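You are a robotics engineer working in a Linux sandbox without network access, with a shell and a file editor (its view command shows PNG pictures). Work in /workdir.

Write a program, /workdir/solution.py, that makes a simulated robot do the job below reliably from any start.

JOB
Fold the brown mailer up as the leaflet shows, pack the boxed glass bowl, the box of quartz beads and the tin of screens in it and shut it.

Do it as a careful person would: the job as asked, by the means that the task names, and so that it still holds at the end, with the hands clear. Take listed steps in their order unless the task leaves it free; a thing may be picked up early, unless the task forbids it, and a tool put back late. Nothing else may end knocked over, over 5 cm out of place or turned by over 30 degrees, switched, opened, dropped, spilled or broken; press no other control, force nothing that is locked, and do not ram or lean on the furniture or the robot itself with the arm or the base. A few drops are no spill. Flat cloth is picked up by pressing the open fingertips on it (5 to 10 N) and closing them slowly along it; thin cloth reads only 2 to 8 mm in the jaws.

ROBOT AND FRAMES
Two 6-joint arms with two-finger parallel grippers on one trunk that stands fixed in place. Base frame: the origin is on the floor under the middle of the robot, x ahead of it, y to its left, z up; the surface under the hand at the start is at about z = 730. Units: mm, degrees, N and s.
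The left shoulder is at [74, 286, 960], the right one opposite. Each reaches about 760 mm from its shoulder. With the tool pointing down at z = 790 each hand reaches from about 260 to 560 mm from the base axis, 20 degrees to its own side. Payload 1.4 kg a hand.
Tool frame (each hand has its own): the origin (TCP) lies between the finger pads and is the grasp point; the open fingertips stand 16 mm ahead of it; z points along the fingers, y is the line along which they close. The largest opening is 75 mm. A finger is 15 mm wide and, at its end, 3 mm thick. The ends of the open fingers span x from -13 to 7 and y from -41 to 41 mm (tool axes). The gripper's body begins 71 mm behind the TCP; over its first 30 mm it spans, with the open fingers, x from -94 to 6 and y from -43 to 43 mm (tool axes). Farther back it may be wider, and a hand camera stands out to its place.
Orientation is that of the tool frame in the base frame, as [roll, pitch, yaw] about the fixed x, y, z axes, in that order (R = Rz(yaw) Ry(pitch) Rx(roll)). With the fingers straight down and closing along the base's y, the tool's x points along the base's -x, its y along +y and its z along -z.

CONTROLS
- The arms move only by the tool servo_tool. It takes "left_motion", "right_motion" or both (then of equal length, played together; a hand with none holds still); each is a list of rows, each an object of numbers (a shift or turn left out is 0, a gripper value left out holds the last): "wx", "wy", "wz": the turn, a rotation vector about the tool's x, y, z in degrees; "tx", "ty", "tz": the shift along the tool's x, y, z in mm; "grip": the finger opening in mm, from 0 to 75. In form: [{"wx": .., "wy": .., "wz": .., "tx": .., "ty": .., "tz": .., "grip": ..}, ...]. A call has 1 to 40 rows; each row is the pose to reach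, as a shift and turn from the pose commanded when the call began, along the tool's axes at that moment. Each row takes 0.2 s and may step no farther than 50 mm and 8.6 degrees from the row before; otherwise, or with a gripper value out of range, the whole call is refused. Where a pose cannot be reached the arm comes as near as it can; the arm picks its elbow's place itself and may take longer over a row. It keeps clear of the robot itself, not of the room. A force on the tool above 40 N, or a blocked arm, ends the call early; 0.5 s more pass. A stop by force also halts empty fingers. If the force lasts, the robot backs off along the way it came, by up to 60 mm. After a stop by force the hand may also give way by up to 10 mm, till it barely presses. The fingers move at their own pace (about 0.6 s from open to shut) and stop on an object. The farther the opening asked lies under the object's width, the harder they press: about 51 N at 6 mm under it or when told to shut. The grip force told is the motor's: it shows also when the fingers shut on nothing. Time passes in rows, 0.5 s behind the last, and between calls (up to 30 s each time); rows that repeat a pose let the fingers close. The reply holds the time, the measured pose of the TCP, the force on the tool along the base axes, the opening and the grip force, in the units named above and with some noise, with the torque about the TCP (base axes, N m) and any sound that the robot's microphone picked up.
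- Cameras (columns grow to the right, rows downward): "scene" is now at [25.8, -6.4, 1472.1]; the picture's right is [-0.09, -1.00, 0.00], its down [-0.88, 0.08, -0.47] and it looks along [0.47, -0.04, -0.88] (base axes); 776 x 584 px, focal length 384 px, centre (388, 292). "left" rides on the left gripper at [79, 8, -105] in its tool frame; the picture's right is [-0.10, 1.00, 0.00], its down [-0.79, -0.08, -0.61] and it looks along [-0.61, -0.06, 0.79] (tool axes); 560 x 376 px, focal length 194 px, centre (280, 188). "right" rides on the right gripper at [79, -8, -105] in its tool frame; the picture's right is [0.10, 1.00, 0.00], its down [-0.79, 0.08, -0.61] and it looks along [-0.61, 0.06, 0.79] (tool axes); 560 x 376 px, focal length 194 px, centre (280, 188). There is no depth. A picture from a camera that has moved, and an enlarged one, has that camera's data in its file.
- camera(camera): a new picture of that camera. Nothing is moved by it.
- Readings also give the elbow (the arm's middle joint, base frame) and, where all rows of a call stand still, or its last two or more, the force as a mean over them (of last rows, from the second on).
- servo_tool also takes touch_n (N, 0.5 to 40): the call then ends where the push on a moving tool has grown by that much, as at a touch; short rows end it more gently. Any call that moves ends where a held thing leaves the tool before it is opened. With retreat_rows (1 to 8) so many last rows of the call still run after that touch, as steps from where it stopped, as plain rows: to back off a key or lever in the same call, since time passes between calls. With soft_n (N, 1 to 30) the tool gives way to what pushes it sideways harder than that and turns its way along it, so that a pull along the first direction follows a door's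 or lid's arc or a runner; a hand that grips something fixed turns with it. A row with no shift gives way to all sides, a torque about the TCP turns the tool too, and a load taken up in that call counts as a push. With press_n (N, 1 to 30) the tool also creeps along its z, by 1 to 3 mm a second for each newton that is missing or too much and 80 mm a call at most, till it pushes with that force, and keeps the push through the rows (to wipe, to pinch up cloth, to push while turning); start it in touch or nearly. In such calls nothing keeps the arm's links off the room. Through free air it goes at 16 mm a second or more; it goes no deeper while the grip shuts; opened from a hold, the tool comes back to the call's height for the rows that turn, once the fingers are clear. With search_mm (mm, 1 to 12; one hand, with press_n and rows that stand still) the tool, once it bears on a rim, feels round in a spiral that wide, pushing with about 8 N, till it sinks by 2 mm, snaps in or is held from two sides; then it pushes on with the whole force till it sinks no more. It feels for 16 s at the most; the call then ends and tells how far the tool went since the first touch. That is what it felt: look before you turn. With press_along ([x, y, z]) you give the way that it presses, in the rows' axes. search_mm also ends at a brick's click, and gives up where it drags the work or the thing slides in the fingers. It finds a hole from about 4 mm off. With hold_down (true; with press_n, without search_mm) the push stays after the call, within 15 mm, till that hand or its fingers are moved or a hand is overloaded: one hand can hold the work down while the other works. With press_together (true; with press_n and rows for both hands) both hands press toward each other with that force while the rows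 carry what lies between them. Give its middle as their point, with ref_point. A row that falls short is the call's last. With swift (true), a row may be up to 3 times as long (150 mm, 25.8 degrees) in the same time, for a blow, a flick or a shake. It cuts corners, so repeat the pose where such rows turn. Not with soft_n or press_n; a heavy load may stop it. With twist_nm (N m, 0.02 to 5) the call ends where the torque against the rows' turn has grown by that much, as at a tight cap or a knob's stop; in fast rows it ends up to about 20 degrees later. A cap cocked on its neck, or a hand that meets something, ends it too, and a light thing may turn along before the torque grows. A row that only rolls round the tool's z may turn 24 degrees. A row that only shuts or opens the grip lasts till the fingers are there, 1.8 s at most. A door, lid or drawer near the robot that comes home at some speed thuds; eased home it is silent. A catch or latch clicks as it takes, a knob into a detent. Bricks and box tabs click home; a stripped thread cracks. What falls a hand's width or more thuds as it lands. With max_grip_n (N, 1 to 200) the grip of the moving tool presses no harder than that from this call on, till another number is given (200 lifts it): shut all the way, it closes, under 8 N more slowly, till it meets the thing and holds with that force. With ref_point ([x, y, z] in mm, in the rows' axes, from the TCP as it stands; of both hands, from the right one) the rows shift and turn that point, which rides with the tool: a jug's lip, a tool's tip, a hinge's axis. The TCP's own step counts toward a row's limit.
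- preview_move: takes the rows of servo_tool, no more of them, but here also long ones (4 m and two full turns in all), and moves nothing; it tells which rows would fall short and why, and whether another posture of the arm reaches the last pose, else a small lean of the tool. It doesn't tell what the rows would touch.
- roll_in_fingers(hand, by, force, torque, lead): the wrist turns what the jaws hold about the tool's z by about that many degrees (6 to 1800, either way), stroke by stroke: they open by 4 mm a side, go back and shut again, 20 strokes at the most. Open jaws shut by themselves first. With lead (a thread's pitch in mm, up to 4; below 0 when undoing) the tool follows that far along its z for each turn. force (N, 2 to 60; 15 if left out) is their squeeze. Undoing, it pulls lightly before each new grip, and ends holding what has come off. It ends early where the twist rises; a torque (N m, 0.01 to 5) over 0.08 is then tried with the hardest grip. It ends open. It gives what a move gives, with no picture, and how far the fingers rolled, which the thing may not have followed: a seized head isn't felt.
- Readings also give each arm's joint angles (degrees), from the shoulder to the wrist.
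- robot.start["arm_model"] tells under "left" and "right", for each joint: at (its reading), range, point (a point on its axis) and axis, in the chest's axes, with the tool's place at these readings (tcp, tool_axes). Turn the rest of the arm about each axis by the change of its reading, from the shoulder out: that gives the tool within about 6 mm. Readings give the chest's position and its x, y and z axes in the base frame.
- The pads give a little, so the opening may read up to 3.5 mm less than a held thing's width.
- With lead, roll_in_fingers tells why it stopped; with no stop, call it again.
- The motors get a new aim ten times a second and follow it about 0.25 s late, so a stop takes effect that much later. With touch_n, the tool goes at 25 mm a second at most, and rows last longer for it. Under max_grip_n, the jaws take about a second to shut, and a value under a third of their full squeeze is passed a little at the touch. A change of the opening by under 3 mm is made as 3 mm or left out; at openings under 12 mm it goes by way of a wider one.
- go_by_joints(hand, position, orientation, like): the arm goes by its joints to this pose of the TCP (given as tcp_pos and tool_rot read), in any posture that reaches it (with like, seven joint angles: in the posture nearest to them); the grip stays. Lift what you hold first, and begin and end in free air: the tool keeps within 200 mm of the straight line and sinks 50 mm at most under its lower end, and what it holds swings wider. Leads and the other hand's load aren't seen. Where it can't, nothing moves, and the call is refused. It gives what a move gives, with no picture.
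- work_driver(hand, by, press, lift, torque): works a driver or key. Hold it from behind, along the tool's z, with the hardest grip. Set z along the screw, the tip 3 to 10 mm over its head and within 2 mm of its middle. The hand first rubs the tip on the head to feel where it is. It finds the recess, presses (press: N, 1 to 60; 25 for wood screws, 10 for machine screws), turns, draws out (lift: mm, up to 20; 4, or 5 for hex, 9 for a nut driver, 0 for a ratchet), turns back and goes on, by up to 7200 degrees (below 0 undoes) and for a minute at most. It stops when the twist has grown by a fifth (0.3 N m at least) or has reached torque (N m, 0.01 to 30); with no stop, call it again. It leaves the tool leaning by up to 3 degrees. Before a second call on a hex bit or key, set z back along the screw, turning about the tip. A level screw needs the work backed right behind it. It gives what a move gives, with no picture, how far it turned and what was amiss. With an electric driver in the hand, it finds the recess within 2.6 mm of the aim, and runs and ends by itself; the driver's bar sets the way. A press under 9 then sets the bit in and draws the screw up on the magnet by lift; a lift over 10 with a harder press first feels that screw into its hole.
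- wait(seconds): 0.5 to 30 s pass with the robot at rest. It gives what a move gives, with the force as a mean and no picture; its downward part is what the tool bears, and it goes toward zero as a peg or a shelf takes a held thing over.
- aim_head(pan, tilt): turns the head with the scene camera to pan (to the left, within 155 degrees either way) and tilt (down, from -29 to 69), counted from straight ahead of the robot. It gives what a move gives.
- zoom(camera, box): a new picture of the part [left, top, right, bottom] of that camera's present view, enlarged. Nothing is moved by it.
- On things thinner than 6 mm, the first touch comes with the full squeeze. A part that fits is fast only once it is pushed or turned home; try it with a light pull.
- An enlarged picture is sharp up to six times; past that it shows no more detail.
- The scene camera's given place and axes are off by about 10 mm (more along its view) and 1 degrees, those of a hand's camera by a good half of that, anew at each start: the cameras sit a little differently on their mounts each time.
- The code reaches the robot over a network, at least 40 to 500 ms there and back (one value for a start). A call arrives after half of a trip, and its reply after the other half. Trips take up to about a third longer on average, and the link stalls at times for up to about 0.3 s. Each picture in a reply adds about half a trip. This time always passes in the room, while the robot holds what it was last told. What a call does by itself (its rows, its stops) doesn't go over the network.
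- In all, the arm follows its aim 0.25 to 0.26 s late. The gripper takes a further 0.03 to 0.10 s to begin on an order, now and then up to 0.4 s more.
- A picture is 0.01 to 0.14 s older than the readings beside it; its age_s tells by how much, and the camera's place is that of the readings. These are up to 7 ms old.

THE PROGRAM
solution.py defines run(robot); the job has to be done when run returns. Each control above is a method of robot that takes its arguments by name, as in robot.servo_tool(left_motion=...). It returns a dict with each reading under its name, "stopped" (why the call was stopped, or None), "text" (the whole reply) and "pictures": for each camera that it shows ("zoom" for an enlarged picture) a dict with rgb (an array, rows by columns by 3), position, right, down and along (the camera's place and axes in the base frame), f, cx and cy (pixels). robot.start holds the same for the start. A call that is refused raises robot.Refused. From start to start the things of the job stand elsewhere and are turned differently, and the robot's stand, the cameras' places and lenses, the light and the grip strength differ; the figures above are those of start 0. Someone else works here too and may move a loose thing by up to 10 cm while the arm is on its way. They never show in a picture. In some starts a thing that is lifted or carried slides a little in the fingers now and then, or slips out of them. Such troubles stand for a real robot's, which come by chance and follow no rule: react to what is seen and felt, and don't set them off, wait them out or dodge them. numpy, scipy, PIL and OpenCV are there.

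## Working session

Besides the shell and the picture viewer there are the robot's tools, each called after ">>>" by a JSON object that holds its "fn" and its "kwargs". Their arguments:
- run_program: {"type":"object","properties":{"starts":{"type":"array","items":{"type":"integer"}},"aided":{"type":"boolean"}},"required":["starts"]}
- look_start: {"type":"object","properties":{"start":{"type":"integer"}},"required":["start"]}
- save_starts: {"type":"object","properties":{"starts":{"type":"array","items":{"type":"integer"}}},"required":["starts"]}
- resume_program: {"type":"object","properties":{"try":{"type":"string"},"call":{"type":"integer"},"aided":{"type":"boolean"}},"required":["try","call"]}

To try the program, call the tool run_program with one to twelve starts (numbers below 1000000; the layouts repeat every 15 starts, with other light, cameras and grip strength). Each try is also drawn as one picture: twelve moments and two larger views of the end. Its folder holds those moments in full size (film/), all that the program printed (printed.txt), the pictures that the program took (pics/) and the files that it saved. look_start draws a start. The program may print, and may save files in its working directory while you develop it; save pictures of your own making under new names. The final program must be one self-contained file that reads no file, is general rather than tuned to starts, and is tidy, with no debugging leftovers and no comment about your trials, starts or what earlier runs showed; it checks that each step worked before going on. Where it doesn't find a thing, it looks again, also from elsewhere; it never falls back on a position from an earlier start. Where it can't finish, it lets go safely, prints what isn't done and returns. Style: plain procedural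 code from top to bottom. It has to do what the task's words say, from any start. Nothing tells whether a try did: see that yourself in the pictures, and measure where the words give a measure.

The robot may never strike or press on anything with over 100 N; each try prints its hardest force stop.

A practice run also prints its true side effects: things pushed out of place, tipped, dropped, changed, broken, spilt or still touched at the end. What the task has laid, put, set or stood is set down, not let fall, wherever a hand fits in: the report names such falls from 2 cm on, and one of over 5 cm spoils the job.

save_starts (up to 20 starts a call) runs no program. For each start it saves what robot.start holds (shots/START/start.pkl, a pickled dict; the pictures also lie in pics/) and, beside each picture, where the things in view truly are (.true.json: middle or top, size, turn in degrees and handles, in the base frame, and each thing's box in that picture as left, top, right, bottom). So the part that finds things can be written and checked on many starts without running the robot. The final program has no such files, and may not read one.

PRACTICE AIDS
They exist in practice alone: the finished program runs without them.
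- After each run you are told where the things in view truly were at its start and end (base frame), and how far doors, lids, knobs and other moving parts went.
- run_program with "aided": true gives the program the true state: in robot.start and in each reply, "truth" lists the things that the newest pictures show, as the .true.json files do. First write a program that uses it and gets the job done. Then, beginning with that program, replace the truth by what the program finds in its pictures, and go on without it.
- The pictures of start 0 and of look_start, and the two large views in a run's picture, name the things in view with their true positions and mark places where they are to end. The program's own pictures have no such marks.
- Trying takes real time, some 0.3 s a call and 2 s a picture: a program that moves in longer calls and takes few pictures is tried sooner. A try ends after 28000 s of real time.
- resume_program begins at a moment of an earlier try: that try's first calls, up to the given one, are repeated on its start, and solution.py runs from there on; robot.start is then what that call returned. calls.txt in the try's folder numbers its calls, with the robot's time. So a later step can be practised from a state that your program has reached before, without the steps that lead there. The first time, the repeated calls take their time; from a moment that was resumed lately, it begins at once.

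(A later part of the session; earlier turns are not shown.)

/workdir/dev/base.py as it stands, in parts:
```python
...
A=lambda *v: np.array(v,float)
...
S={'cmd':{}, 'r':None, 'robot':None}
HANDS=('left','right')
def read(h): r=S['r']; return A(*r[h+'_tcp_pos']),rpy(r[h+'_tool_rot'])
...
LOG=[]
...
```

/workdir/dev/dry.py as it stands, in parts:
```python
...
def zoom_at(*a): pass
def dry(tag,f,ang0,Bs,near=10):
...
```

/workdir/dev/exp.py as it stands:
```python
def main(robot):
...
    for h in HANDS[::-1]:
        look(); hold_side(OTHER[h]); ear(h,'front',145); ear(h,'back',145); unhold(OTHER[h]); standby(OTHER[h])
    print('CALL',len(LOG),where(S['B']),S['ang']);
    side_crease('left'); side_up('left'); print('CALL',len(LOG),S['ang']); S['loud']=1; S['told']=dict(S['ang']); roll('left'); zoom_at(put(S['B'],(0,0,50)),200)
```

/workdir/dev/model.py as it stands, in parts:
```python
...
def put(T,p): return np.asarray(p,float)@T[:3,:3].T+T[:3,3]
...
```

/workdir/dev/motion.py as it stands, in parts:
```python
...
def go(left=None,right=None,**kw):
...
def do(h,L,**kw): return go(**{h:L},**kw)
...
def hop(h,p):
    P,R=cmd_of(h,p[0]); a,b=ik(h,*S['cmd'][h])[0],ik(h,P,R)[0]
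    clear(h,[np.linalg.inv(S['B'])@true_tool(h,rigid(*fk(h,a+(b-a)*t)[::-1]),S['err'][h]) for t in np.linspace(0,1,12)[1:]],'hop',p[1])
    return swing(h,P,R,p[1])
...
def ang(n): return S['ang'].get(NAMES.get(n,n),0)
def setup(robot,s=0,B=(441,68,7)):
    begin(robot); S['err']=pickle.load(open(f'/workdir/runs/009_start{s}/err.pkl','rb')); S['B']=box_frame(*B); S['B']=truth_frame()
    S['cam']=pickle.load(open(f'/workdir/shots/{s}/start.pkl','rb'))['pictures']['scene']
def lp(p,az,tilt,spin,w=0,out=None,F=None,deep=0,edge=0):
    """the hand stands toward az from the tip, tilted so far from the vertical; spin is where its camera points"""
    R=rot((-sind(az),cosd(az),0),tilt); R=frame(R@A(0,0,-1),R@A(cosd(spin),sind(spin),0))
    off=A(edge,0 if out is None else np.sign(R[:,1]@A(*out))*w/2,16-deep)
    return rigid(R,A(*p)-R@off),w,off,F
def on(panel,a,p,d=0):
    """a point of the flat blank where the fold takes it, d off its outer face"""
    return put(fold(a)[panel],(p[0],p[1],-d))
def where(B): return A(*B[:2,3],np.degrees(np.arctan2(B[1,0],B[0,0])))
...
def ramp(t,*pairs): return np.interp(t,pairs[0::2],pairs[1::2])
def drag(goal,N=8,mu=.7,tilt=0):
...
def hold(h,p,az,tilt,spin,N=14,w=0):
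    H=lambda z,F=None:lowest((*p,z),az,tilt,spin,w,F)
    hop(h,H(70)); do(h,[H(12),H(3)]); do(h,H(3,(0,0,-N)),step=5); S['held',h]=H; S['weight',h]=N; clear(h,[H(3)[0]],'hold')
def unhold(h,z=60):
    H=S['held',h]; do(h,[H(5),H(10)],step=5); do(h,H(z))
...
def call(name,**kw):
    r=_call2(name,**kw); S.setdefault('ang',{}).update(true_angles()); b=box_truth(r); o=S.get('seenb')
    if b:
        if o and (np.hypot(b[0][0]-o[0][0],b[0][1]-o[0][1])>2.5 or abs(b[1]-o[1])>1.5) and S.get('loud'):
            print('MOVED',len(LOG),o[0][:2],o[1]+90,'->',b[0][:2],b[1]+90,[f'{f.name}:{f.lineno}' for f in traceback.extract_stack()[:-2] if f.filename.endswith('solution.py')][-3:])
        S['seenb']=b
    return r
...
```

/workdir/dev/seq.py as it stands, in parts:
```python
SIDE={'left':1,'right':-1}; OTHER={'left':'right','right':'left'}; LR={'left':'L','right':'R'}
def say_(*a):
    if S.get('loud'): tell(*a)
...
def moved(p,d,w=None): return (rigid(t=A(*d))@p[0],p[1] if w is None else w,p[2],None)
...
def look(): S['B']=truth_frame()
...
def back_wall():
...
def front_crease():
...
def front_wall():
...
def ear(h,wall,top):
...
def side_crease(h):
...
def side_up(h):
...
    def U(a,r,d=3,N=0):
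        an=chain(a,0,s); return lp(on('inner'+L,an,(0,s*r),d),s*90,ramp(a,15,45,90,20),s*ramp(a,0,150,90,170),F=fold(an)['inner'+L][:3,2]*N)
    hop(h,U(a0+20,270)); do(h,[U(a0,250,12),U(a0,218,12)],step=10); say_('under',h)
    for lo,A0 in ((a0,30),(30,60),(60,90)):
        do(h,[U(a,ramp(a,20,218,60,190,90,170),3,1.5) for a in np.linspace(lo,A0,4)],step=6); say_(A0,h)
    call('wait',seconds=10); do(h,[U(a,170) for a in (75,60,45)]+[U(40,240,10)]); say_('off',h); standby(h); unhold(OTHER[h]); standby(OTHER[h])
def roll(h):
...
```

```bash
cd /workdir; cat dev/seq.py dev/exp.py dev/dry.py dev/opt.py dev/lib.py dev/mk.sh
```

```text
SIDE={'left':1,'right':-1}; OTHER={'left':'right','right':'left'}; LR={'left':'L','right':'R'}
def say_(*a):
    if S.get('loud'): tell(*a)
def hold_side(h,x=-10,y=0,N=13): s=SIDE[h]; hold(h,(x,s*y),s*122,24,s*92,N)
def moved(p,d,w=None): return (rigid(t=A(*d))@p[0],p[1] if w is None else w,p[2],None)
def standby(h): s=SIDE[h]; hop(h,lp((-10,s*225,165),s*90,20,s*120))
def look(): S['B']=truth_frame()
def brace(h,F): return S['held',h](3,A(0,0,-S['weight',h])+F)
def prise(h,W,n,N,top,step):
    for attempt in range(5):
        do(h,[W(0,7,8),W(0,7,0,(0,0,-4))]); go(**{h:W(0,F=n*N+(0,0,-3)),OTHER[h]:brace(OTHER[h],-n*N/2)},step=5)
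        for lo,a in ((0,top/3),(top/3,top)):
            path=[W(t,F=n*N) for t in np.linspace(lo,a,5)[1:]]; do(h,path,step=step)
            ok=(tip(h)-put(path[-1][0],path[-1][2]))@n<14
            say_(a,h)
            if not ok: break
        say_(f'prise {a:.0f} {ok}',h)
        if ok:
            call('wait',seconds=3); do(h,[W(t,ramp(t,0,8,top/2,8,top,0)) for t in np.linspace(top,0,7)[:-1]]); go(**{h:W(0,8,1),OTHER[h]:brace(OTHER[h],0)}); say_('rest',h); return True
        do(h,[W(a,0,10),W(a,12,10),W(0,12,20)]); S['B']=truth_frame()
    raise Done('prise')
def back_wall():
    hold('right',(-28,-70),-124,52,-57,12)
    n=A(-.945,-.326,0)
    def W(a,gap=0,up=0,F=None):
        p=on('wingL',{'back':a},(227,115),-1.5)-n*(2.5+gap)+(0,0,up-1.5)
        az=ramp(a,35,134,80,90)
        return lp(p,az,ramp(a,35,27,135,38),az,F=F,edge=7)
    hop('left',W(0,7,50)); prise('left',W,n,7,33,3)
    F=lambda a:n*ramp(a,30,6,60,3,135,1.3)+(0,0,ramp(a,90,0,135,-1.3))
    go(left=W(6,0,-15,F(0)),step=5); go(left=[W(a,0,-15,F(a)) for a in range(9,135,4)],step=8); say_('over','left')
    call('wait',seconds=3); go(left=[W(a,0,-15) for a in range(130,60,-10)]+[moved(W(70,5),(10,70,20))]); say_('off','left'); standby('left'); unhold('right',90); standby('right')
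def back_over(top=149):
    look(); hold('right',(-10,-168),-100,33,-110,10)
    def W(a,N=0): an={'back':a}; return lp(on('lid',an,(143,60),3),ramp(a,60,90,140,105),ramp(a,60,48,140,30),ramp(a,60,95,140,120),F=fold(an)['lid'][:3,2]*N)
    hop('left',moved(W(42),(0,110,40))); go(left=W(42))
    for lo,A0 in ((42,90),(90,120),(120,135),(135,top)):
        go(left=[W(a,ramp(a,70,0,90,1.5,133,3,147,8)) for a in np.linspace(lo,A0,6)[1:]],step=8); say_(A0,'left')
    call('wait',seconds=15); say_('held','left'); go(left=[W(a) for a in range(140,45,-10)]+[moved(W(50),(0,110,40))],step=15); say_('off','left'); standby('left'); unhold('right'); standby('right')
def front_crease():
    look(); hold('right',(-72,-10),-115,42,-100,12); b0=ang('back')
    def G(a,b,w,back=0,F=None):
        c=A(-61.5,0,1.5); R=rot((0,-1,0),a); M=rigid(R,c-R@c)
        T=M@fold({'back':b})['wingL']; g=grasp(M@fold({'back':ramp(a,0,86,38,72)})['wingL'],(195,118),35,w)
        p=put(T,(195,116,1.5))-g[0][:3,2]*back
        return rigid(g[0][:3,:3],p-g[0][:3,:3]@g[2]),w,g[2],F
    hop('left',G(0,b0,45,70)); go(left=G(0,b0,45)); go(left=[G(0,b0+2,20),G(0,b0+4,0),G(0,b0+4,0),G(0,b0+4,0)]); say_('grip','left'); print(S['r']['left_width'])
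    for lo,a in ((0,12),(12,25),(25,38)):
        go(left=[G(t,76,0,F=rot((0,-1,0),t)@A(-2,0,2.5)) for t in np.linspace(lo,a,5)[1:]],step=6); say_(a,'left'); say_(a,'right')
    call('wait',seconds=5)
    go(left=[G(t,76,0) for t in (30,22,16)],step=8); unhold('right',50); go(left=[G(t,76,0) for t in (8,0)]+[G(0,b0,20),G(0,b0,36),G(0,b0,36),moved(G(0,b0,36),(0,50,10))],step=8); standby('left'); standby('right'); say_('off','left')
def front_wall():
    look(); h='right'; n=A(1,0,0); a0=ang('front')
    def W(a,gap=0,up=0,F=None):
        p=on('front',{'front':a},(-124.3,-72),0)-n*(2.5+gap)+(0,0,up); q=on('front',{'front':a},(-112,-72),2.5+gap); k=ramp(a,60,0,90,1)
        return lp(p*(1-k)+q*k,-96,ramp(a,40,30,100,43),ramp(a,40,-82,100,-94),F=F,edge=7)
    hop(h,W(a0,9,70)); S['B']=truth_frame(); hold('left',(8,27),95,28,80,13); say_('hold','left')
    F=lambda a:n*ramp(a,15,9,50,6,90,4,135,3,146,6)+(0,0,ramp(a,90,0,135,-3,146,-10))
    do(h,[W(a0,9,10),W(a0,9,-8)]); do(h,W(a0,0,-8,F(0)),step=5); say_(a0,h)
    for lo,A0 in ((a0,30),(30,60),(60,90),(90,120),(120,135),(135,146)):
        do(h,[W(a,0,-ramp(a,60,8,100,12),F(a)) for a in np.linspace(lo,A0,4)[1:]],step=4); say_(A0,h)
    call('wait',seconds=10); say_('w',h); do(h,[W(a,0,-12) for a in range(140,70,-10)]+[W(75,10),moved(W(75,10),(0,-30,50))],step=10); say_('off',h); unhold('left'); standby('left'); standby('right')
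def ear(h,wall,top):
    look(); s=SIDE[h]; name=wall[0]+'ear'+LR[h]; a0=ang(wall)
    way={'front':((95,54,120),(92,50,110),(88,45,100)),'back':((95,55,140),(95,52,100),(105,50,85))}[wall]
    def W(a,d=3,N=0):
        az,tilt,spin=[np.interp(a,(0,65,130),v) for v in zip(*way)]; an={wall:a0,name:a}
        return lp(on(name,an,(73 if wall=='back' else -73,s*ramp(a,0,142,130,136)),d),s*az,tilt,s*spin,F=fold(an)[name][:3,2]*N)
    p=W(0,18); hop(h,moved(p,(0,s*60,50))); do(h,p)
    for lo,A0 in ((0,20),(20,40),(40,80),(80,top)):
        do(h,[W(a,3,2) for a in np.linspace(lo,A0,4)],step=6); say_(A0,h)
    call('wait',seconds=5)
    do(h,[W(a) for a in range(top-20,60,-20)]+[W(55,10)]); do(h,moved(W(55,10),(0,s*70,50))); standby(h); say_('off',h)
def chain(al,th,s): n='L' if s>0 else 'R'; return {'outer'+n:al,'top'+n:th/2,'inner'+n:th/2}
def side_crease(h):
    look(); s=SIDE[h]; g=OTHER[h]; hold(h,(-10,s*128),s*92,52,s*160,11); b0=ang('front')
    def G(a,b,w,F=None):
        c=A(0,s*98,1.5); R=rot((-s,0,0),a); M=rigid(R,c-R@c)
        o=R@lp((0,0,0),-s*90,44,-s*90)[0][:3,:3]; off=A(0,0,16)
        return rigid(o,put(M@fold({'front':b})['front'],(-102,-s*55,1.5))-o@off),w,off,F
    hop(g,moved(G(0,b0,36),(0,-s*40,50))); do(g,G(0,b0,36)); do(g,[G(0,b0+5,20),G(0,85,0),G(0,85,0),G(0,85,0)]); say_('grip',g)
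    for lo,a in ((0,12),(12,25),(25,36)):
        do(g,[G(t,85,0,F=rot((-s,0,0),t)@A(0,s*1,1.5)) for t in np.linspace(lo,a,5)[1:]],step=6); say_(a,g)
    call('wait',seconds=5)
    do(g,[G(t,85,0) for t in (30,22,16)],step=8); unhold(h,25); do(h,moved(S['held',h](25),(0,s*60,60))); do(g,[G(t,85,0) for t in (8,0)]+[G(0,b0+5,20),G(0,b0,36),G(0,b0,36),moved(G(0,b0,36),(0,-s*40,50))],step=8); standby(g); standby(h); say_('off',g)
def side_up(h):
    look(); s=SIDE[h]; L=LR[h]; hold_side(OTHER[h],-10,20); a0=ang('outer'+L)
    def U(a,r,d=3,N=0):
        an=chain(a,0,s); return lp(on('inner'+L,an,(0,s*r),d),s*90,ramp(a,15,45,90,20),s*ramp(a,0,150,90,170),F=fold(an)['inner'+L][:3,2]*N)
    hop(h,U(a0+20,270)); do(h,[U(a0,250,12),U(a0,218,12)],step=10); say_('under',h)
    for lo,A0 in ((a0,30),(30,60),(60,90)):
        do(h,[U(a,ramp(a,20,218,60,190,90,170),3,1.5) for a in np.linspace(lo,A0,4)],step=6); say_(A0,h)
    call('wait',seconds=10); do(h,[U(a,170) for a in (75,60,45)]+[U(40,240,10)]); say_('off',h); standby(h); unhold(OTHER[h]); standby(OTHER[h])
def roll(h):
    look(); s=SIDE[h]; L=LR[h]; hold_side(OTHER[h],-12,50); a0=ang('outer'+L); t0=ang('top'+L)+ang('inner'+L)
    def U(a,th,r,w,d=3,N=0):
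        an=chain(a,th,s); return lp(on('inner'+L,an,(-25,s*(168.3+r)),d),s*ramp(a+th,50,110,200,180),ramp(a+th,50,30,150,14,200,10),180,w,out=(0,-s,0),F=fold(an)['inner'+L][:3,2]*N)
    hop(h,U(a0,t0,80,10,20)); do(h,U(a0,t0,45,10,15)); do(h,[U(a,t0,45,10,4,1.5) for a in np.linspace(a0,90,4)],step=8); say_('up',h)
    for th in (20,40,60,80,100,120):
        do(h,[U(92,t,45,ramp(th,20,10,60,70),ramp(t,0,4,90,1),3) for t in (th-10,th)],step=5); say_(th,h)
    zoom_at(put(S['B'],(0,0,50)),200)
    for th in (140,155,170,180):
        do(h,[U(90,t,45,ramp(th,120,70,140,45,180,10),0) for t in (th-5,th,th)],step=5); say_(th,h); print(S['r'][h+'_width'])
    call('wait',seconds=5); p=U(90,180,45,10,0); do(h,[moved(p,(0,0,0),30)]*3+[moved(p,(0,0,80),30)]); say_('off',h); standby(h); unhold(OTHER[h]); standby(OTHER[h])
def main(robot):
    setup(robot); drag((362,150,8)); back_wall(); front_crease(); S['loud']=1; front_wall(); back_over(); S['loud']=0
    for h in HANDS[::-1]:
        look(); hold_side(OTHER[h]); ear(h,'front',145); ear(h,'back',145); unhold(OTHER[h]); standby(OTHER[h])
    print('CALL',len(LOG),where(S['B']),S['ang']);
    side_crease('left'); side_up('left'); print('CALL',len(LOG),S['ang']); S['loud']=1; S['told']=dict(S['ang']); roll('left'); zoom_at(put(S['B'],(0,0,50)),200)
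# dry run of the ops with an ideal robot: margins only
exec(open('/workdir/dev/lib.py').read()); exec(open('/workdir/dev/seq.py').read())
class Fake:
    def __init__(s): s.P={h:PARK[h] for h in HANDS}; s.w={h:0 for h in HANDS}; s.tr=[]; s.start=s.reply()
    def reply(s):
        r={'stopped':None,'text':'','pictures':{}}
        for h in HANDS: r.update({h+'_tcp_pos':s.P[h][0],h+'_tool_rot':to_rpy(s.P[h][1]),h+'_width':s.w[h],h+'_ft_force':[0,0,0]})
        return r
    def servo_tool(s,**kw):
        P0=dict(s.P); n=len(kw.get('left_motion') or kw.get('right_motion')); tag=[f.name for f in traceback.extract_stack() if f.name in OPS][-1:]
        for i in range(n):
            for h in HANDS:
                if h+'_motion' in kw:
                    d=kw[h+'_motion'][i]; P,R=P0[h]; s.P[h]=(P+R@A(d['tx'],d['ty'],d['tz']),R@Ro.from_rotvec([d['wx'],d['wy'],d['wz']],degrees=True).as_matrix()); s.w[h]=d.get('grip',s.w[h])
            if i%3==0 or i==n-1: s.tr.append((dict(s.P),dict(s.w),len(LOG)))
        return s.reply()
    def wait(s,**k): return s.reply()
    zoom=camera=wait
OPS=()
def truth_frame(): return S['B']
def zoom_at(*a): pass
def dry(tag,f,ang0,Bs,near=10):
    import io,contextlib
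    for b in Bs:
        R=Fake(); S.clear(); S['cmd']={}; LOG.clear(); begin(R); S['err']={h:np.zeros(18) for h in HANDS}; S['B']=box_frame(*b); S['ang']=dict(ang0)
        with contextlib.redirect_stdout(io.StringIO()) as out:
            for h in HANDS: standby(h)
            R.tr=[]; LOG.clear(); f()
        o={}
        def low(k,v,i):
            if k not in o or v<o[k][0]: o[k]=(v,i)
        for P,w,i in R.tr:
            bl={}
            for h in HANDS:
                q,m=ik(h,*P[h]); k='q4' if abs(88-abs(q[3])-m)<.01 else 'q5' if abs(88-abs(q[4])-m)<.01 else 'q6' if abs(118-abs(q[5])-m)<.01 else 'reach'
                low(h[0]+':'+k,m,i); c=bl[h]=arm_balls(h,rigid(P[h][1],P[h][0]),w[h])
                low(h[0]+':body',(np.hypot(np.maximum(c[:,0]-150,0),np.maximum(c[:,2]-893,0))-c[:,3]).min()-12,i)
                if h=='right':
                    k=c[:,1]<10; low('xmax',560-(c[k,0]+c[k,3]-.7*(c[k,2]-c[k,3]-730)).max() if k.any() else 99,i)
            x,y=[c[c[:,3]>6.5] for c in bl.values()]; low('gap',(cdist(x[:,:3],y[:,:3])-x[:,3:]-y[:,3]).min()-12,i)
        print(tag,b,*[f'{k}={v:.0f}@{i}' for k,(v,i) in o.items() if v<near],*[l[5:] for l in out.getvalue().split('\n') if l.startswith('NEAR')][:3],sep='  ')
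# offline orientation search (not part of the solution)
exec(open('/workdir/dev/lib.py').read())
BS=[(345,110,5),(345,190,18),(410,110,18),(410,190,8)]
_inv={}
def panels_of(a):
    k=tuple(sorted(a.items()))
    if k not in _inv: _inv[k]=[(n,np.linalg.inv(F),np.array(PANELS[n][3])) for n,F in fold(a).items()]
    return _inv[k]
def margins(frames,Bs=BS,skip=14,free=()):
    o={}
    def low(k,v,i):
        if k not in o or v<o[k][0]: o[k]=(v,i)
    for i,(a,hands) in enumerate(frames):
        for j,b in enumerate(Bs):
            B=box_frame(*b); bl={}
            for h,(T,w,off,*_) in hands.items():
                G=B@T; q,m=ik(h,G[:3,3],G[:3,:3]); k='q4' if abs(88-abs(q[3])-m)<.01 else 'q5' if abs(88-abs(q[4])-m)<.01 else 'q6' if abs(118-abs(q[5])-m)<.01 else 'reach'
                low(h[0]+':'+k,m-4,(i,j)); c=bl[h]=arm_balls(h,G,w)
                low(h[0]+':body',(np.hypot(np.maximum(c[:,0]-150,0),np.maximum(c[:,2]-893,0))-c[:,3]).min()-12,(i,j))
                P=put(np.linalg.inv(B),c[:,:3]); k=np.linalg.norm(P-put(T,off),axis=1)>skip
                if j: k[:-15]=False
                P,r=P[k],c[k,3]; far=np.clip(np.linalg.norm(P-put(T,off),axis=1)/50,.25,1)
                low(h[0]+':table',((P[:,2]-r)/far).min(),(i,j))
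                for n,I,poly in panels_of(a):
                    if (h[0]+':'+n) in free: continue
                    q=P@I[:3,:3].T+I[:3,3]; dz=np.maximum(abs(q[:,2]-1.5)-1.5,0); s=(dz-r<25)&((q[:,:2]>poly.min(0)-r[:,None]-25)&(q[:,:2]<poly.max(0)+r[:,None]+25)).all(1)
                    if s.any(): low(h[0]+':'+n,((np.hypot(poly_dist(poly,q[s,:2]),dz[s])-r[s])/far[s]).min(),(i,j))
            if len(bl)==2:
                x,y=[c[c[:,3]>6.5] for c in bl.values()]; low('gap',(cdist(x[:,:3],y[:,:3])-x[:,3:]-y[:,3]).min()-12,(i,j))
    return o
def report(tag,frames,near=12,**kw):
    o=margins(frames,**kw); print(tag,*[f'{k}={v:.0f}@{w[0]},{w[1]}' for k,(v,w) in sorted(o.items(),key=lambda t:t[1]) if v<near])
def search(tag,make,x0,sig,pull=.5,gens=25,pop=16,seed=0,cap=15,**kw):
    rng=np.random.default_rng(seed); x0,sig=A(*x0),A(*sig); m=x0.copy(); s=sig.copy()
    def f(x):
        v=np.array([v for v,_ in margins(make(*x),**kw).values()]+[cap]); return 3*np.log(np.exp(-v/3).sum())+pull*(((x-x0)/(sig+1e-9))**2).mean()
    best=(f(m),m)
    for g in range(gens):
        X=m+s*rng.standard_normal((pop,len(m))); X[0]=best[1]; c=np.array([f(x) for x in X]); E=X[np.argsort(c)[:pop//4]]
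        if c.min()<best[0]: best=(c.min(),E[0])
        s=.75*s+.25*np.sqrt(((E-m)**2).mean(0)); m=E.mean(0)
    report(f'{tag} {best[1].round().astype(int).tolist()}',make(*best[1]),**kw); return best[1]
for f in ('base','model','calib','geom','motion'): exec(open(f'/workdir/dev/{f}.py').read())
cd /workdir; cat dev/base.py dev/model.py dev/calib.py dev/geom.py dev/motion.py dev/seq.py dev/exp.py > solution.py
```

```bash
cd /workdir; ls runs | tail -5; ls runs/058_start0 runs/058_start0/film runs/058_start0/pics; python3 -c "
import pickle,json
t=json.load(open('shots/0/pics/000_scene.true.json'))
print(json.dumps(t)[:5000])
"
```

```text
055_start0
056_start0
057_start0
058_start0
059_start0
runs/058_start0:
calls.txt
film
film.png
log.pkl
pics
printed.txt
solution.py

runs/058_start0/film:
00_0s.png
01_22s.png
02_50s.png
03_79s.png
04_101s.png
05_132s.png
06_159s.png
07_207s.png
08_246s.png
09_293s.png
10_366s.png
11_433s.png

runs/058_start0/pics:
000_left.json
000_left.png
000_right.json
000_right.png
000_scene.json
000_scene.png
190_zoom.json
190_zoom.png
{"time_s": 0.0, "things": [{"name": "brown mailer", "centre": [441.0, 68.0, 731.0], "size": [196.0, 123.0, 3.0], "yaw": -83.0, "tilt": 0, "foot_top_z": [730.0, 733.0], "box": [296, 270, 390, 318]}, {"name": "boxed glass bowl", "centre": [322.0, -175.0, 742.0], "size": [62.0, 38.0, 24.0], "yaw": 13.0, "tilt": 0, "foot_top_z": [730.0, 754.0], "box": [443, 306, 473, 341]}, {"name": "brown mailer inside", "top": [445.0, 68.0, 733.0], "size": [152.0, 96.0], "yaw": -83.0}, {"name": "box of quartz beads", "centre": [299.0, -296.0, 739.0], "size": [50.0, 36.0, 18.0], "yaw": -43.0, "tilt": 0, "foot_top_z": [730.0, 748.0], "box": [502, 314, 531, 344]}, {"name": "tin of screens", "centre": [421.0, -313.0, 739.0], "size":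 [44.0, 44.0, 17.0], "yaw": -63.0, "tilt": 0, "foot_top_z": [730.0, 747.0], "box": [500, 268, 521, 288]}, {"name": "brown mailer front wall", "centre": [349.0, 57.0, 731.0], "moves": "turns", "axis": [-0.12, 0.99, 0.0], "pivot": [380.0, 60.0, 731.0], "now": 0.0, "shut_open": [90.0, 0.0], "box": [303, 301, 395, 345]}, {"name": "brown mailer right front ear", "centre": [364.0, -65.0, 731.0], "handles": [[371.0, -86.0, 731.0]], "moves": "turns", "axis": [-0.99, -0.12, 0.0], "pivot": [359.0, -38.0, 731.0], "now": -0.0, "shut_open": [90.0, 0.0], "box": [389, 298, 419, 327]}, {"name": "brown mailer left front ear", "centre": [336.0, 178.0, 731.0], "handles": [[337.0, 201.0, 731.0]], "moves": "turns", "axis": [0.99, 0.12, 0.0], "pivot": [337.0, 151.0, 731.0], "now": -0.0, "shut_open": [90.0, 0.0], "box": [277, 319, 306, 346]}, {"name": "brown mailer right inner wall", "centre": [464.0, -130.0, 731.0], "handles": [[467.0, -153.0, 731.0]], "moves": "turns", "axis": [-0.99, -0.12, 0.0], "pivot": [461.0, -99.0, 731.0], "now": 0.0, "shut_open": [90.0, 0.0], "box": [409, 248, 447, 295]}, {"name": "brown mailer right wall top", "centre": [460.0, -96.0, 731.0], "moves": "turns", "axis": [-0.99, -0.12, 0.0], "pivot": [460.0, -93.0, 731.0], "now": 0.0, "shut_open": [90.0, 0.0], "box": [406, 251, 420, 295]}, {"name": "brown mailer right outer wall", "centre": [456.0, -62.0, 731.0], "moves": "turns", "axis": [-0.99, -0.12, 0.0], "pivot": [453.0, -30.0, 731.0], "now": 0.0, "shut_open": [90.0, 0.0], "box": [383, 250, 418, 302]}, {"name": "brown mailer left outer wall", "centre": [426.0, 197.0, 731.0], "moves": "turns", "axis": [0.99, 0.12, 0.0], "pivot": [430.0, 165.0, 731.0], "now": 0.0, "shut_open": [90.0, 0.0], "box": [269, 270, 301, 324]}, {"name": "brown mailer left wall top", "centre":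 [422.0, 231.0, 731.0], "moves": "turns", "axis": [0.99, 0.12, 0.0], "pivot": [422.0, 228.0, 731.0], "now": 0.0, "shut_open": [90.0, 0.0], "box": [266, 276, 272, 323]}, {"name": "mailer leaflet", "centre": [649.0, -285.0, 863.0], "size": [420.0, 193.0, 265.0], "yaw": -90.0, "tilt": 0, "foot_top_z": [730.0, 995.0], "box": [393, 88, 601, 240]}, {"name": "brown mailer back wall", "centre": [534.0, 78.0, 731.0], "moves": "turns", "axis": [0.12, -0.99, 0.0], "pivot": [502.0, 75.0, 731.0], "now": -0.0, "shut_open": [90.0, 0.0], "box": [295, 235, 374, 270]}, {"name": "brown mailer left inner wall", "centre": [418.0, 265.0, 731.0], "handles": [[415.0, 288.0, 731.0]], "moves": "turns", "axis": [0.99, 0.12, 0.0], "pivot": [422.0, 235.0, 731.0], "now": 0.0, "shut_open": [90.0, 0.0], "box": [238, 277, 269, 327]}]}
```

View /workdir/start0/pics/000_scene.png

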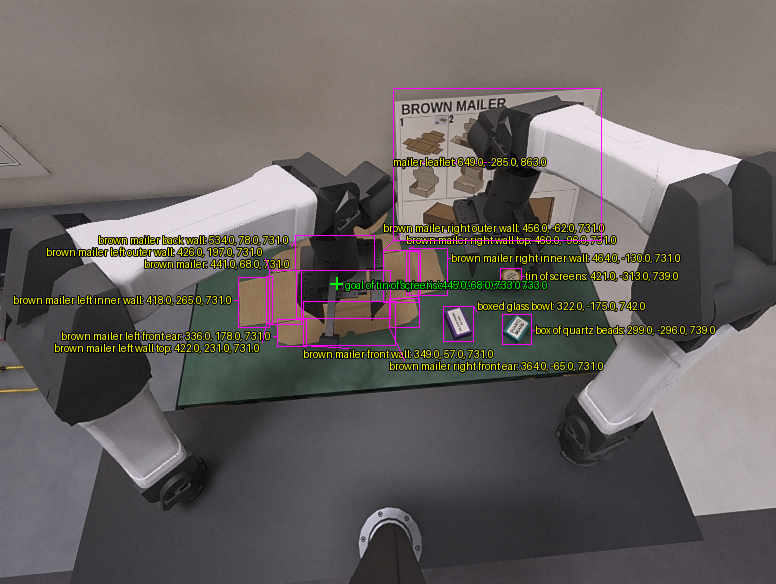

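View /workdir/runs/058_start0/film.png

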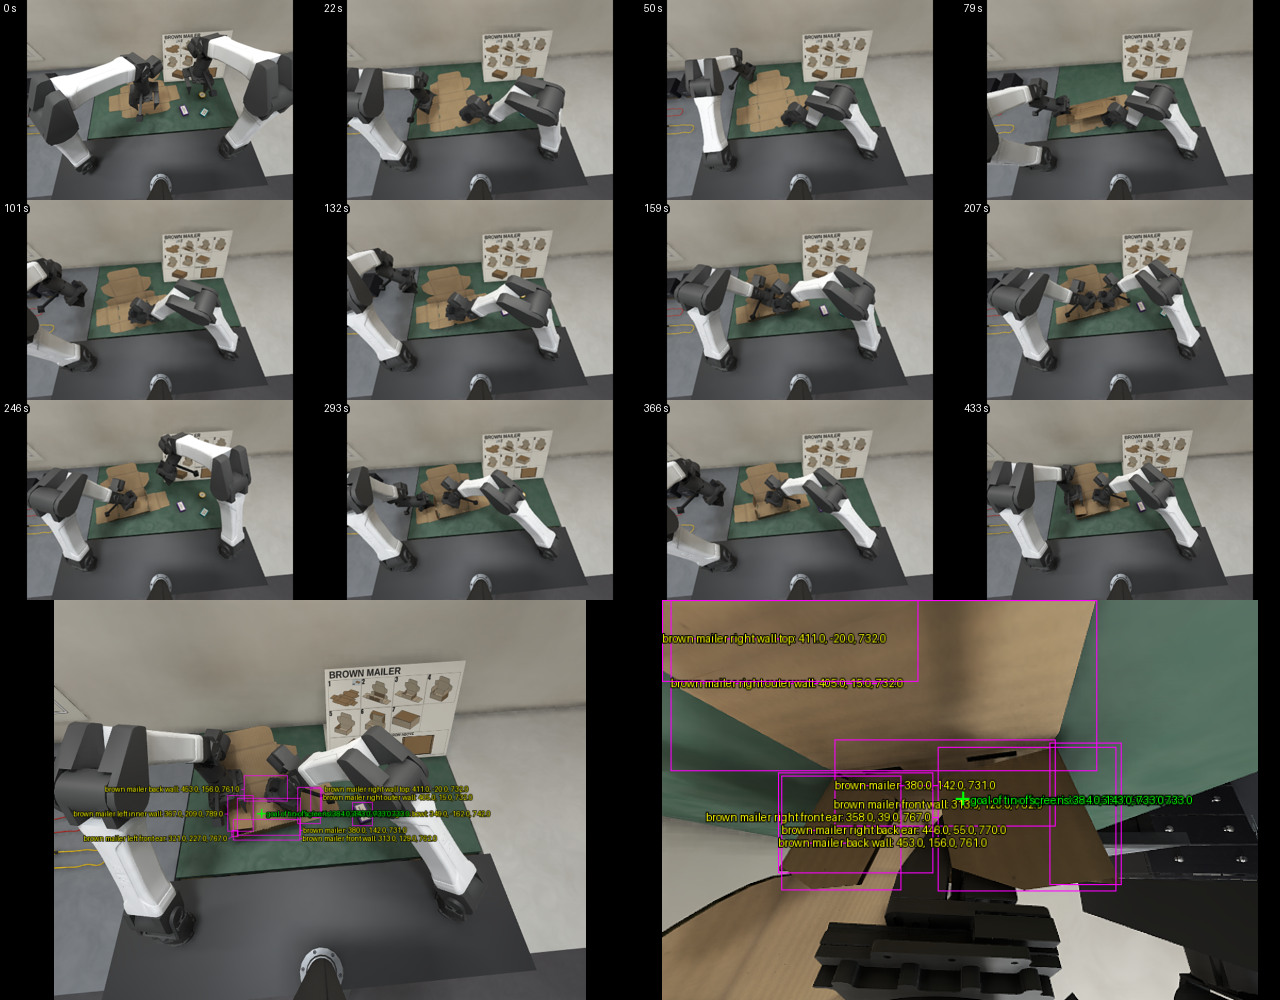

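```bash
cd /workdir; cat runs/058_start0/printed.txt | cut -c1-220 | tail -40; diff runs/058_start0/solution.py solution.py | cut -c1-260; find . -name '*.png' | grep -i -E 'leaf|zoom' | head -20
```

```text
(362, 140, 8) [364.  135.1   7.7]
2.0
CALL 110 [382.  140.8  11.2] {'front': 71.3, 'fearR': 86.9, 'fearL': 85.6, 'innerR': -0.0, 'topR': 0.2, 'outerR': 0.0, 'outerL': 0.1, 'topL': 0.4, 'back': 66.0, 'innerL': -0.0, 'bearL': 83.0, 'wingL': 0.4, 'lid': 1.2, 'b
MOVED 116 [382, 141] 11 -> [379, 140] 10 ['side_crease:485', 'do:320', 'go:315']
grip r [-65. -53.  44.] F [-4. -2.  3.] front=90 box[379, 140, 732],10,0 
12 r [-65. -40.  75.] F [-6. -3. -2.] outerL=12 box[378, 142, 752],10,12 
MOVED 118 [378, 142] 10 -> [378, 149] 10 ['side_crease:487', 'do:320', 'go:315']
25 r [-65. -20. 104.] F [-5. -5. -3.] outerL=25 box[378, 149, 773],10,25 
MOVED 119 [378, 149] 10 -> [376, 158] 10 ['side_crease:487', 'do:320', 'go:315']
36 r [-64.   2. 125.] F [-7. -7. -4.] outerL=36 box[376, 158, 789],10,36 
MOVED 121 [376, 158] 10 -> [379, 143] 10 ['side_crease:489', 'do:320', 'go:315']
off r [ -10. -225.  166.] F [-4. -1.  0.] front=79 outerL=16 box[380, 142, 731],11,0 
under l [ -3. 221.  20.] F [ 2.  6. -1.]  
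30 l [ -4. 203.  54.] F [3. 9. 2.] outerL=19 topL=14 innerL=14  
60 l [ -3. 144.  80.] F [-1.  1. -1.] outerL=53 topL=20 innerL=11  
90 l [ -2. 101.  76.] F [-4.  2.  1.] fearL=89 outerL=87 topL=12 innerL=4 bearL=88  
off l [ -2. 214.  82.] F [-0. -0. -2.] fearL=86 outerL=49 topL=9 bearL=83  
CALL 141
NEAR hold right 144 ['roll', 'hold_side', 'hold'] fearR=3@0/1
up l [ -0.  92. 118.] F [-5.  2.  0.] fearR=85 fearL=89 outerL=87 topL=12 bearL=88  
20 l [  0.  78. 117.] F [0. 2. 1.] fearL=91 outerL=91 topL=15 innerL=8 bearL=92  
40 l [  0.  61. 109.] F [4. 0. 1.] fearL=98 topL=25 innerL=15 bearL=97  
60 l [-1. 51. 97.] F [-3.  1.  2.] fearL=103 outerL=93 topL=38 innerL=16 bearL=102  
80 l [-0. 45. 80.] F [-2.  1.  4.] fearL=98 topL=44 innerL=31  
100 l [-0. 45. 64.] F [-1.  0.  5.] fearL=95 outerL=91 topL=34 innerL=62 bearL=97  
120 l [-0. 49. 52.] F [ 2. -0. 16.] fearL=103 outerL=93 topL=18 innerL=90  
140 l [-4. 53. 47.] F [ 4.  1. 28.] fearL=99 topL=12 innerL=100 bearL=94  
47.2
STOP stopped in row 4 (left hand): the force on the tool passed its limit at 46 N (th
gave up stop
415c415
< def hold_side(h,x=-10,y=0,N=13): s=SIDE[h]; hold(h,(x,s*y),s*105,33,s*110,N)
---
> def hold_side(h,x=-10,y=0,N=13): s=SIDE[h]; hold(h,(x,s*y),s*122,24,s*92,N)
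443c443,450
<     call('wait',seconds=10); go(left=[W(a,0,-15) for a in range(130,60,-10)]+[moved(W(70,5),(10,70,20))]); say_('off','left'); standby('left'); unhold('right',90); standby('right')
---
>     call('wait',seconds=3); go(left=[W(a,0,-15) for a in range(130,60,-10)]+[moved(W(70,5),(10,70,20))]); say_('off','left'); standby('left'); unhold('right',90); standby('right')
> def back_over(top=149):
>     look(); hold('right',(-10,-168),-100,33,-110,10)
>     def W(a,N=0): an={'back':a}; return lp(on('lid',an,(143,60),3),ramp(a,60,90,140,105),ramp(a,60,48,140,30),ramp(a,60,95,140,120),F=fold(an)['lid'][:3,2]*N)
>     hop('left',moved(W(42),(0,110,40))); go(left=W(42))
>     for lo,A0 in ((42,90),(90,120),(120,135),(135,top)):
>         go(left=[W(a,ramp(a,70,0,90,1.5,133,3,147,8)) for a in np.linspace(lo,A0,6)[1:]],step=8); say_(A0,'left')
>     call('wait',seconds=15); say_('held','left'); go(left=[W(a) for a in range(140,45,-10)]+[moved(W(50),(0,110,40))],step=15); say_('off','left'); standby('left'); unhold('right'); standby('right')
459,462c466,469
<         p=on('front',{'front':a},(-124.3,-65),0)-n*(2.5+gap)+(0,0,up)
<         return lp(p,-95,30,-82,F=F,edge=7)
<     hop(h,W(a0,9,70)); S['B']=truth_frame(); hold('left',(-2,-12),105,31,140,12); say_('hold','left')
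<     F=lambda a:n*ramp(a,15,9,50,6,90,4,135,3)+(0,0,ramp(a,90,0,135,-3))
---
>         p=on('front',{'front':a},(-124.3,-72),0)-n*(2.5+gap)+(0,0,up); q=on('front',{'front':a},(-112,-72),2.5+gap); k=ramp(a,60,0,90,1)
>         return lp(p*(1-k)+q*k,-96,ramp(a,40,30,100,43),ramp(a,40,-82,100,-94),F=F,edge=7)
>     hop(h,W(a0,9,70)); S['B']=truth_frame(); hold('left',(8,27),95,28,80,13); say_('hold','left')
>     F=lambda a:n*ramp(a,15,9,50,6,90,4,135,3,146,6)+(0,0,ramp(a,90,0,135,-3,146,-10))
464c471
<     for lo,A0 in ((a0,30),(30,60),(60,90),(90,120),(120,132)):
---
>     for lo,A0 in ((a0,30),(30,60),(60,90),(90,120),(120,135),(135,146)):
466c473
<     call('wait',seconds=10); say_('w',h); do(h,[W(a,0,-12) for a in range(120,60,-10)]+[W(65,10,40)]); say_('off',h); unhold('left'); standby('left'); standby('right')
---
>     call('wait',seconds=10); say_('w',h); do(h,[W(a,0,-12) for a in range(140,70,-10)]+[W(75,10),moved(W(75,10),(0,-30,50))],step=10); say_('off',h); unhold('left'); standby('left'); standby('right')
471,472c478,479
<         az,tilt,spin=[np.interp(a,(0,65,130),v) for v in zip(*way)]; an={wall:a0+ramp(a,0,0,20,6),name:a}
<         return lp(on(name,an,(77 if wall=='back' else -76,s*ramp(a,0,142,130,136)),d),s*az,tilt,s*spin,F=fold(an)[name][:3,2]*N)
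---
>         az,tilt,spin=[np.interp(a,(0,65,130),v) for v in zip(*way)]; an={wall:a0,name:a}
>         return lp(on(name,an,(73 if wall=='back' else -73,s*ramp(a,0,142,130,136)),d),s*az,tilt,s*spin,F=fold(an)[name][:3,2]*N)
491c498
<     look(); s=SIDE[h]; L=LR[h]; hold_side(OTHER[h],-5,20); a0=ang('outer'+L)
---
>     look(); s=SIDE[h]; L=LR[h]; hold_side(OTHER[h],-10,20); a0=ang('outer'+L)
499c506
<     look(); s=SIDE[h]; L=LR[h]; hold_side(OTHER[h],-5,60); a0=ang('outer'+L); t0=ang('top'+L)+ang('inner'+L)
---
>     look(); s=SIDE[h]; L=LR[h]; hold_side(OTHER[h],-12,50); a0=ang('outer'+L); t0=ang('top'+L)+ang('inner'+L)
501c508
<         an=chain(a,th,s); return lp(on('inner'+L,an,(0,s*(168.3+r)),d),s*90,ramp(a+th,50,30,150,10,200,0),180,w,out=(0,-s,0),F=fold(an)['inner'+L][:3,2]*N)
---
>         an=chain(a,th,s); return lp(on('inner'+L,an,(-25,s*(168.3+r)),d),s*ramp(a+th,50,110,200,180),ramp(a+th,50,30,150,14,200,10),180,w,out=(0,-s,0),F=fold(an)['inner'+L][:3,2]*N)
510c517
<     setup(robot); drag((362,140,8)); back_wall(); front_crease(); front_wall()
---
>     setup(robot); drag((362,150,8)); back_wall(); front_crease(); S['loud']=1; front_wall(); back_over(); S['loud']=0
513,514c520,521
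<     print('CALL',len(LOG),where(S['B']),S['ang']); S['loud']=1; S['told']=dict(S['ang'])
<     side_crease('left'); side_up('left'); print('CALL',len(LOG)); roll('left'); zoom_at(put(S['B'],(0,0,50)),200)
---
>     print('CALL',len(LOG),where(S['B']),S['ang']);
>     side_crease('left'); side_up('left'); print('CALL',len(LOG),S['ang']); S['loud']=1; S['told']=dict(S['ang']); roll('left'); zoom_at(put(S['B'],(0,0,50)),200)
./runs/015_start0/pics/012_zoom.png
./runs/015_start0/pics/007_zoom.png
./runs/015_start0/pics/019_zoom.png
./runs/015_start0/pics/015_zoom.png
./runs/026_start0/pics/036_zoom.png
./runs/026_start0/pics/035_zoom.png
./runs/017_start0/pics/011_zoom.png
./runs/017_start0/pics/022_zoom.png
./runs/017_start0/pics/017_zoom.png
./runs/008_start0/pics/021_zoom.png
./runs/008_start0/pics/023_zoom.png
./runs/008_start0/pics/028_zoom.png
./runs/008_start0/pics/017_zoom.png
./runs/008_start0/pics/019_zoom.png
./runs/008_start0/pics/026_zoom.png
./runs/058_start0/pics/190_zoom.png
./runs/037_start0/pics/020_zoom.png
./runs/037_start0/pics/026_zoom.png
./runs/004_start9/pics/004_zoom.png
./runs/004_start9/pics/007_zoom.png
```

```bash
cd /workdir; python3 - <<'E'
import re
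s=open('dev/seq.py').read()
a=s.index("    call('wait',seconds=3); go(left=[W(a,0,-15) for a in range(130,60,-10)]"); b=s.index('def front_crease')
s=s[:a]+'''    H=S['held','right']; do('right',[H(5),H(8)],step=5); do('right',moved(H(8),-70*H(8)[0][:3,2]+(0,-40,0))); standby('right')
    for a in (139,143,147,150): go(left=W(a,0,-15,(-1,0,-ramp(a,135,2,145,4))),step=4); say_(a,'left')
    call('wait',seconds=12); say_('held','left'); go(left=[W(a,0,-15) for a in range(140,70,-10)]+[moved(W(78,5),(10,70,20))],step=15); say_('off','left'); standby('left')
def nudge_back(h):
    s=SIDE[h]; W=lambda a,d=3:lp(on('wing'+LR[h],{'back':a},(200,s*115),d),s*90,45,s*95)
    a0=ang('back'); hop(h,moved(W(a0-8),(0,s*70,20))); do(h,W(a0-8)); do(h,[W(a) for a in np.linspace(a0,92,3)],step=6); say_('nudge',h); do(h,[W(78),moved(W(78),(0,s*70,20))],step=10); say_('off',h); standby(h)
'''+s[b:]
a=s.index('def front_wall'); b=s.index('def ear(')
s=s[:a]+'''def front_wall():
    look(); h='right'; n=A(1,0,0); a0=ang('front')
    def W(a,gap=0,up=0,F=None):
        p=on('front',{'front':a},(-124.3,-65),0)-n*(2.5+gap)+(0,0,up); q=on('front',{'front':a},(-111,-65),1.5+gap); k=ramp(a,90,0,120,1)
        return lp(p*(1-k)+q*k,-95,30,-82,F=F,edge=7)
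    hop(h,W(a0,9,70)); look(); hold('left',(-2,-12),110,31,140,12); say_('hold','left')
    F=lambda a:n*ramp(a,15,9,50,6,90,4,130,3,146,2)+(0,0,ramp(a,90,0,130,-4,146,-12))
    do(h,[W(a0,9,10),W(a0,9,-8)]); do(h,W(a0,0,-8,F(0)),step=5); say_(a0,h)
    for lo,A0 in ((a0,30),(30,60),(60,90),(90,120),(120,132),(132,138),(138,143),(143,147)):
        if lo==132: unhold('left'); standby('left')
        do(h,[W(a,0,-ramp(a,60,8,100,12),F(a)) for a in np.linspace(lo,A0,4)[1:]],step=4); say_(A0,h)
    call('wait',seconds=12); say_('w',h); do(h,[W(a,0,-12) for a in range(140,70,-10)]+[W(75,10,-12),moved(W(75,10),(0,-30,50))],step=10); say_('off',h); standby('right')
'''+s[b:]
s=s.replace("hold_side(OTHER[h],-12,50); a0=ang('outer'+L); t0","hold_side(OTHER[h],-12,50); nudge_back(h); a0=ang('outer'+L); t0")
open('dev/seq.py','w').write(s)
open('dev/exp.py','w').write('''def main(robot):
    setup(robot); drag((362,150,8)); S['loud']=1; back_wall(); front_crease(); front_wall(); S['loud']=0
    for h in HANDS[::-1]:
        look(); hold_side(OTHER[h],-10,20); ear(h,'front',145); ear(h,'back',145); unhold(OTHER[h]); standby(OTHER[h])
    print('CALL',len(LOG),where(S['B']),S['ang']);
    side_crease('left'); side_up('left'); print('CALL',len(LOG),S['ang']); S['loud']=1; S['told']=dict(S['ang']); roll('left'); zoom_at(put(S['B'],(0,0,50)),200)
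''')
E
cat > /tmp/d.py <<'E'
exec(open('/workdir/dev/dry.py').read())
Bs=[(365,150,8),(385,130,10)]
dry('fw',front_wall,{'back':77,'front':15},Bs)
def ears(h): hold_side(OTHER[h],-10,20); ear(h,'front',145); ear(h,'back',145)
for h in HANDS: dry('ears'+h,lambda:ears(h),{'back':80,'front':85},Bs)
def nb(): hold_side('right',-12,50); nudge_back('left')
dry('nb',nb,{'back':80,'front':85,'outerL':49},Bs)
E
python3 /tmp/d.py; sh dev/mk.sh
```

```text
fw  (365, 150, 8)  gap=-18@12
fw  (385, 130, 10)  gap=-18@12
earsleft  (365, 150, 8)  l:body=8@3  gap=4@8
earsleft  (385, 130, 10)  gap=3@8
earsright  (365, 150, 8)  gap=0@8
earsright  (385, 130, 10)  gap=1@8
nb  (365, 150, 8)
nb  (385, 130, 10)
```

```bash
cd /workdir; sed -i "s/hold('left',(-2,-12),110,31,140,12)/hold('left',(0,6),110,31,140,12)/" dev/seq.py; python3 /tmp/d.py | head -2; sh dev/mk.sh
```

```text
fw  (365, 150, 8)  gap=-1@12
fw  (385, 130, 10)  gap=-2@12
```

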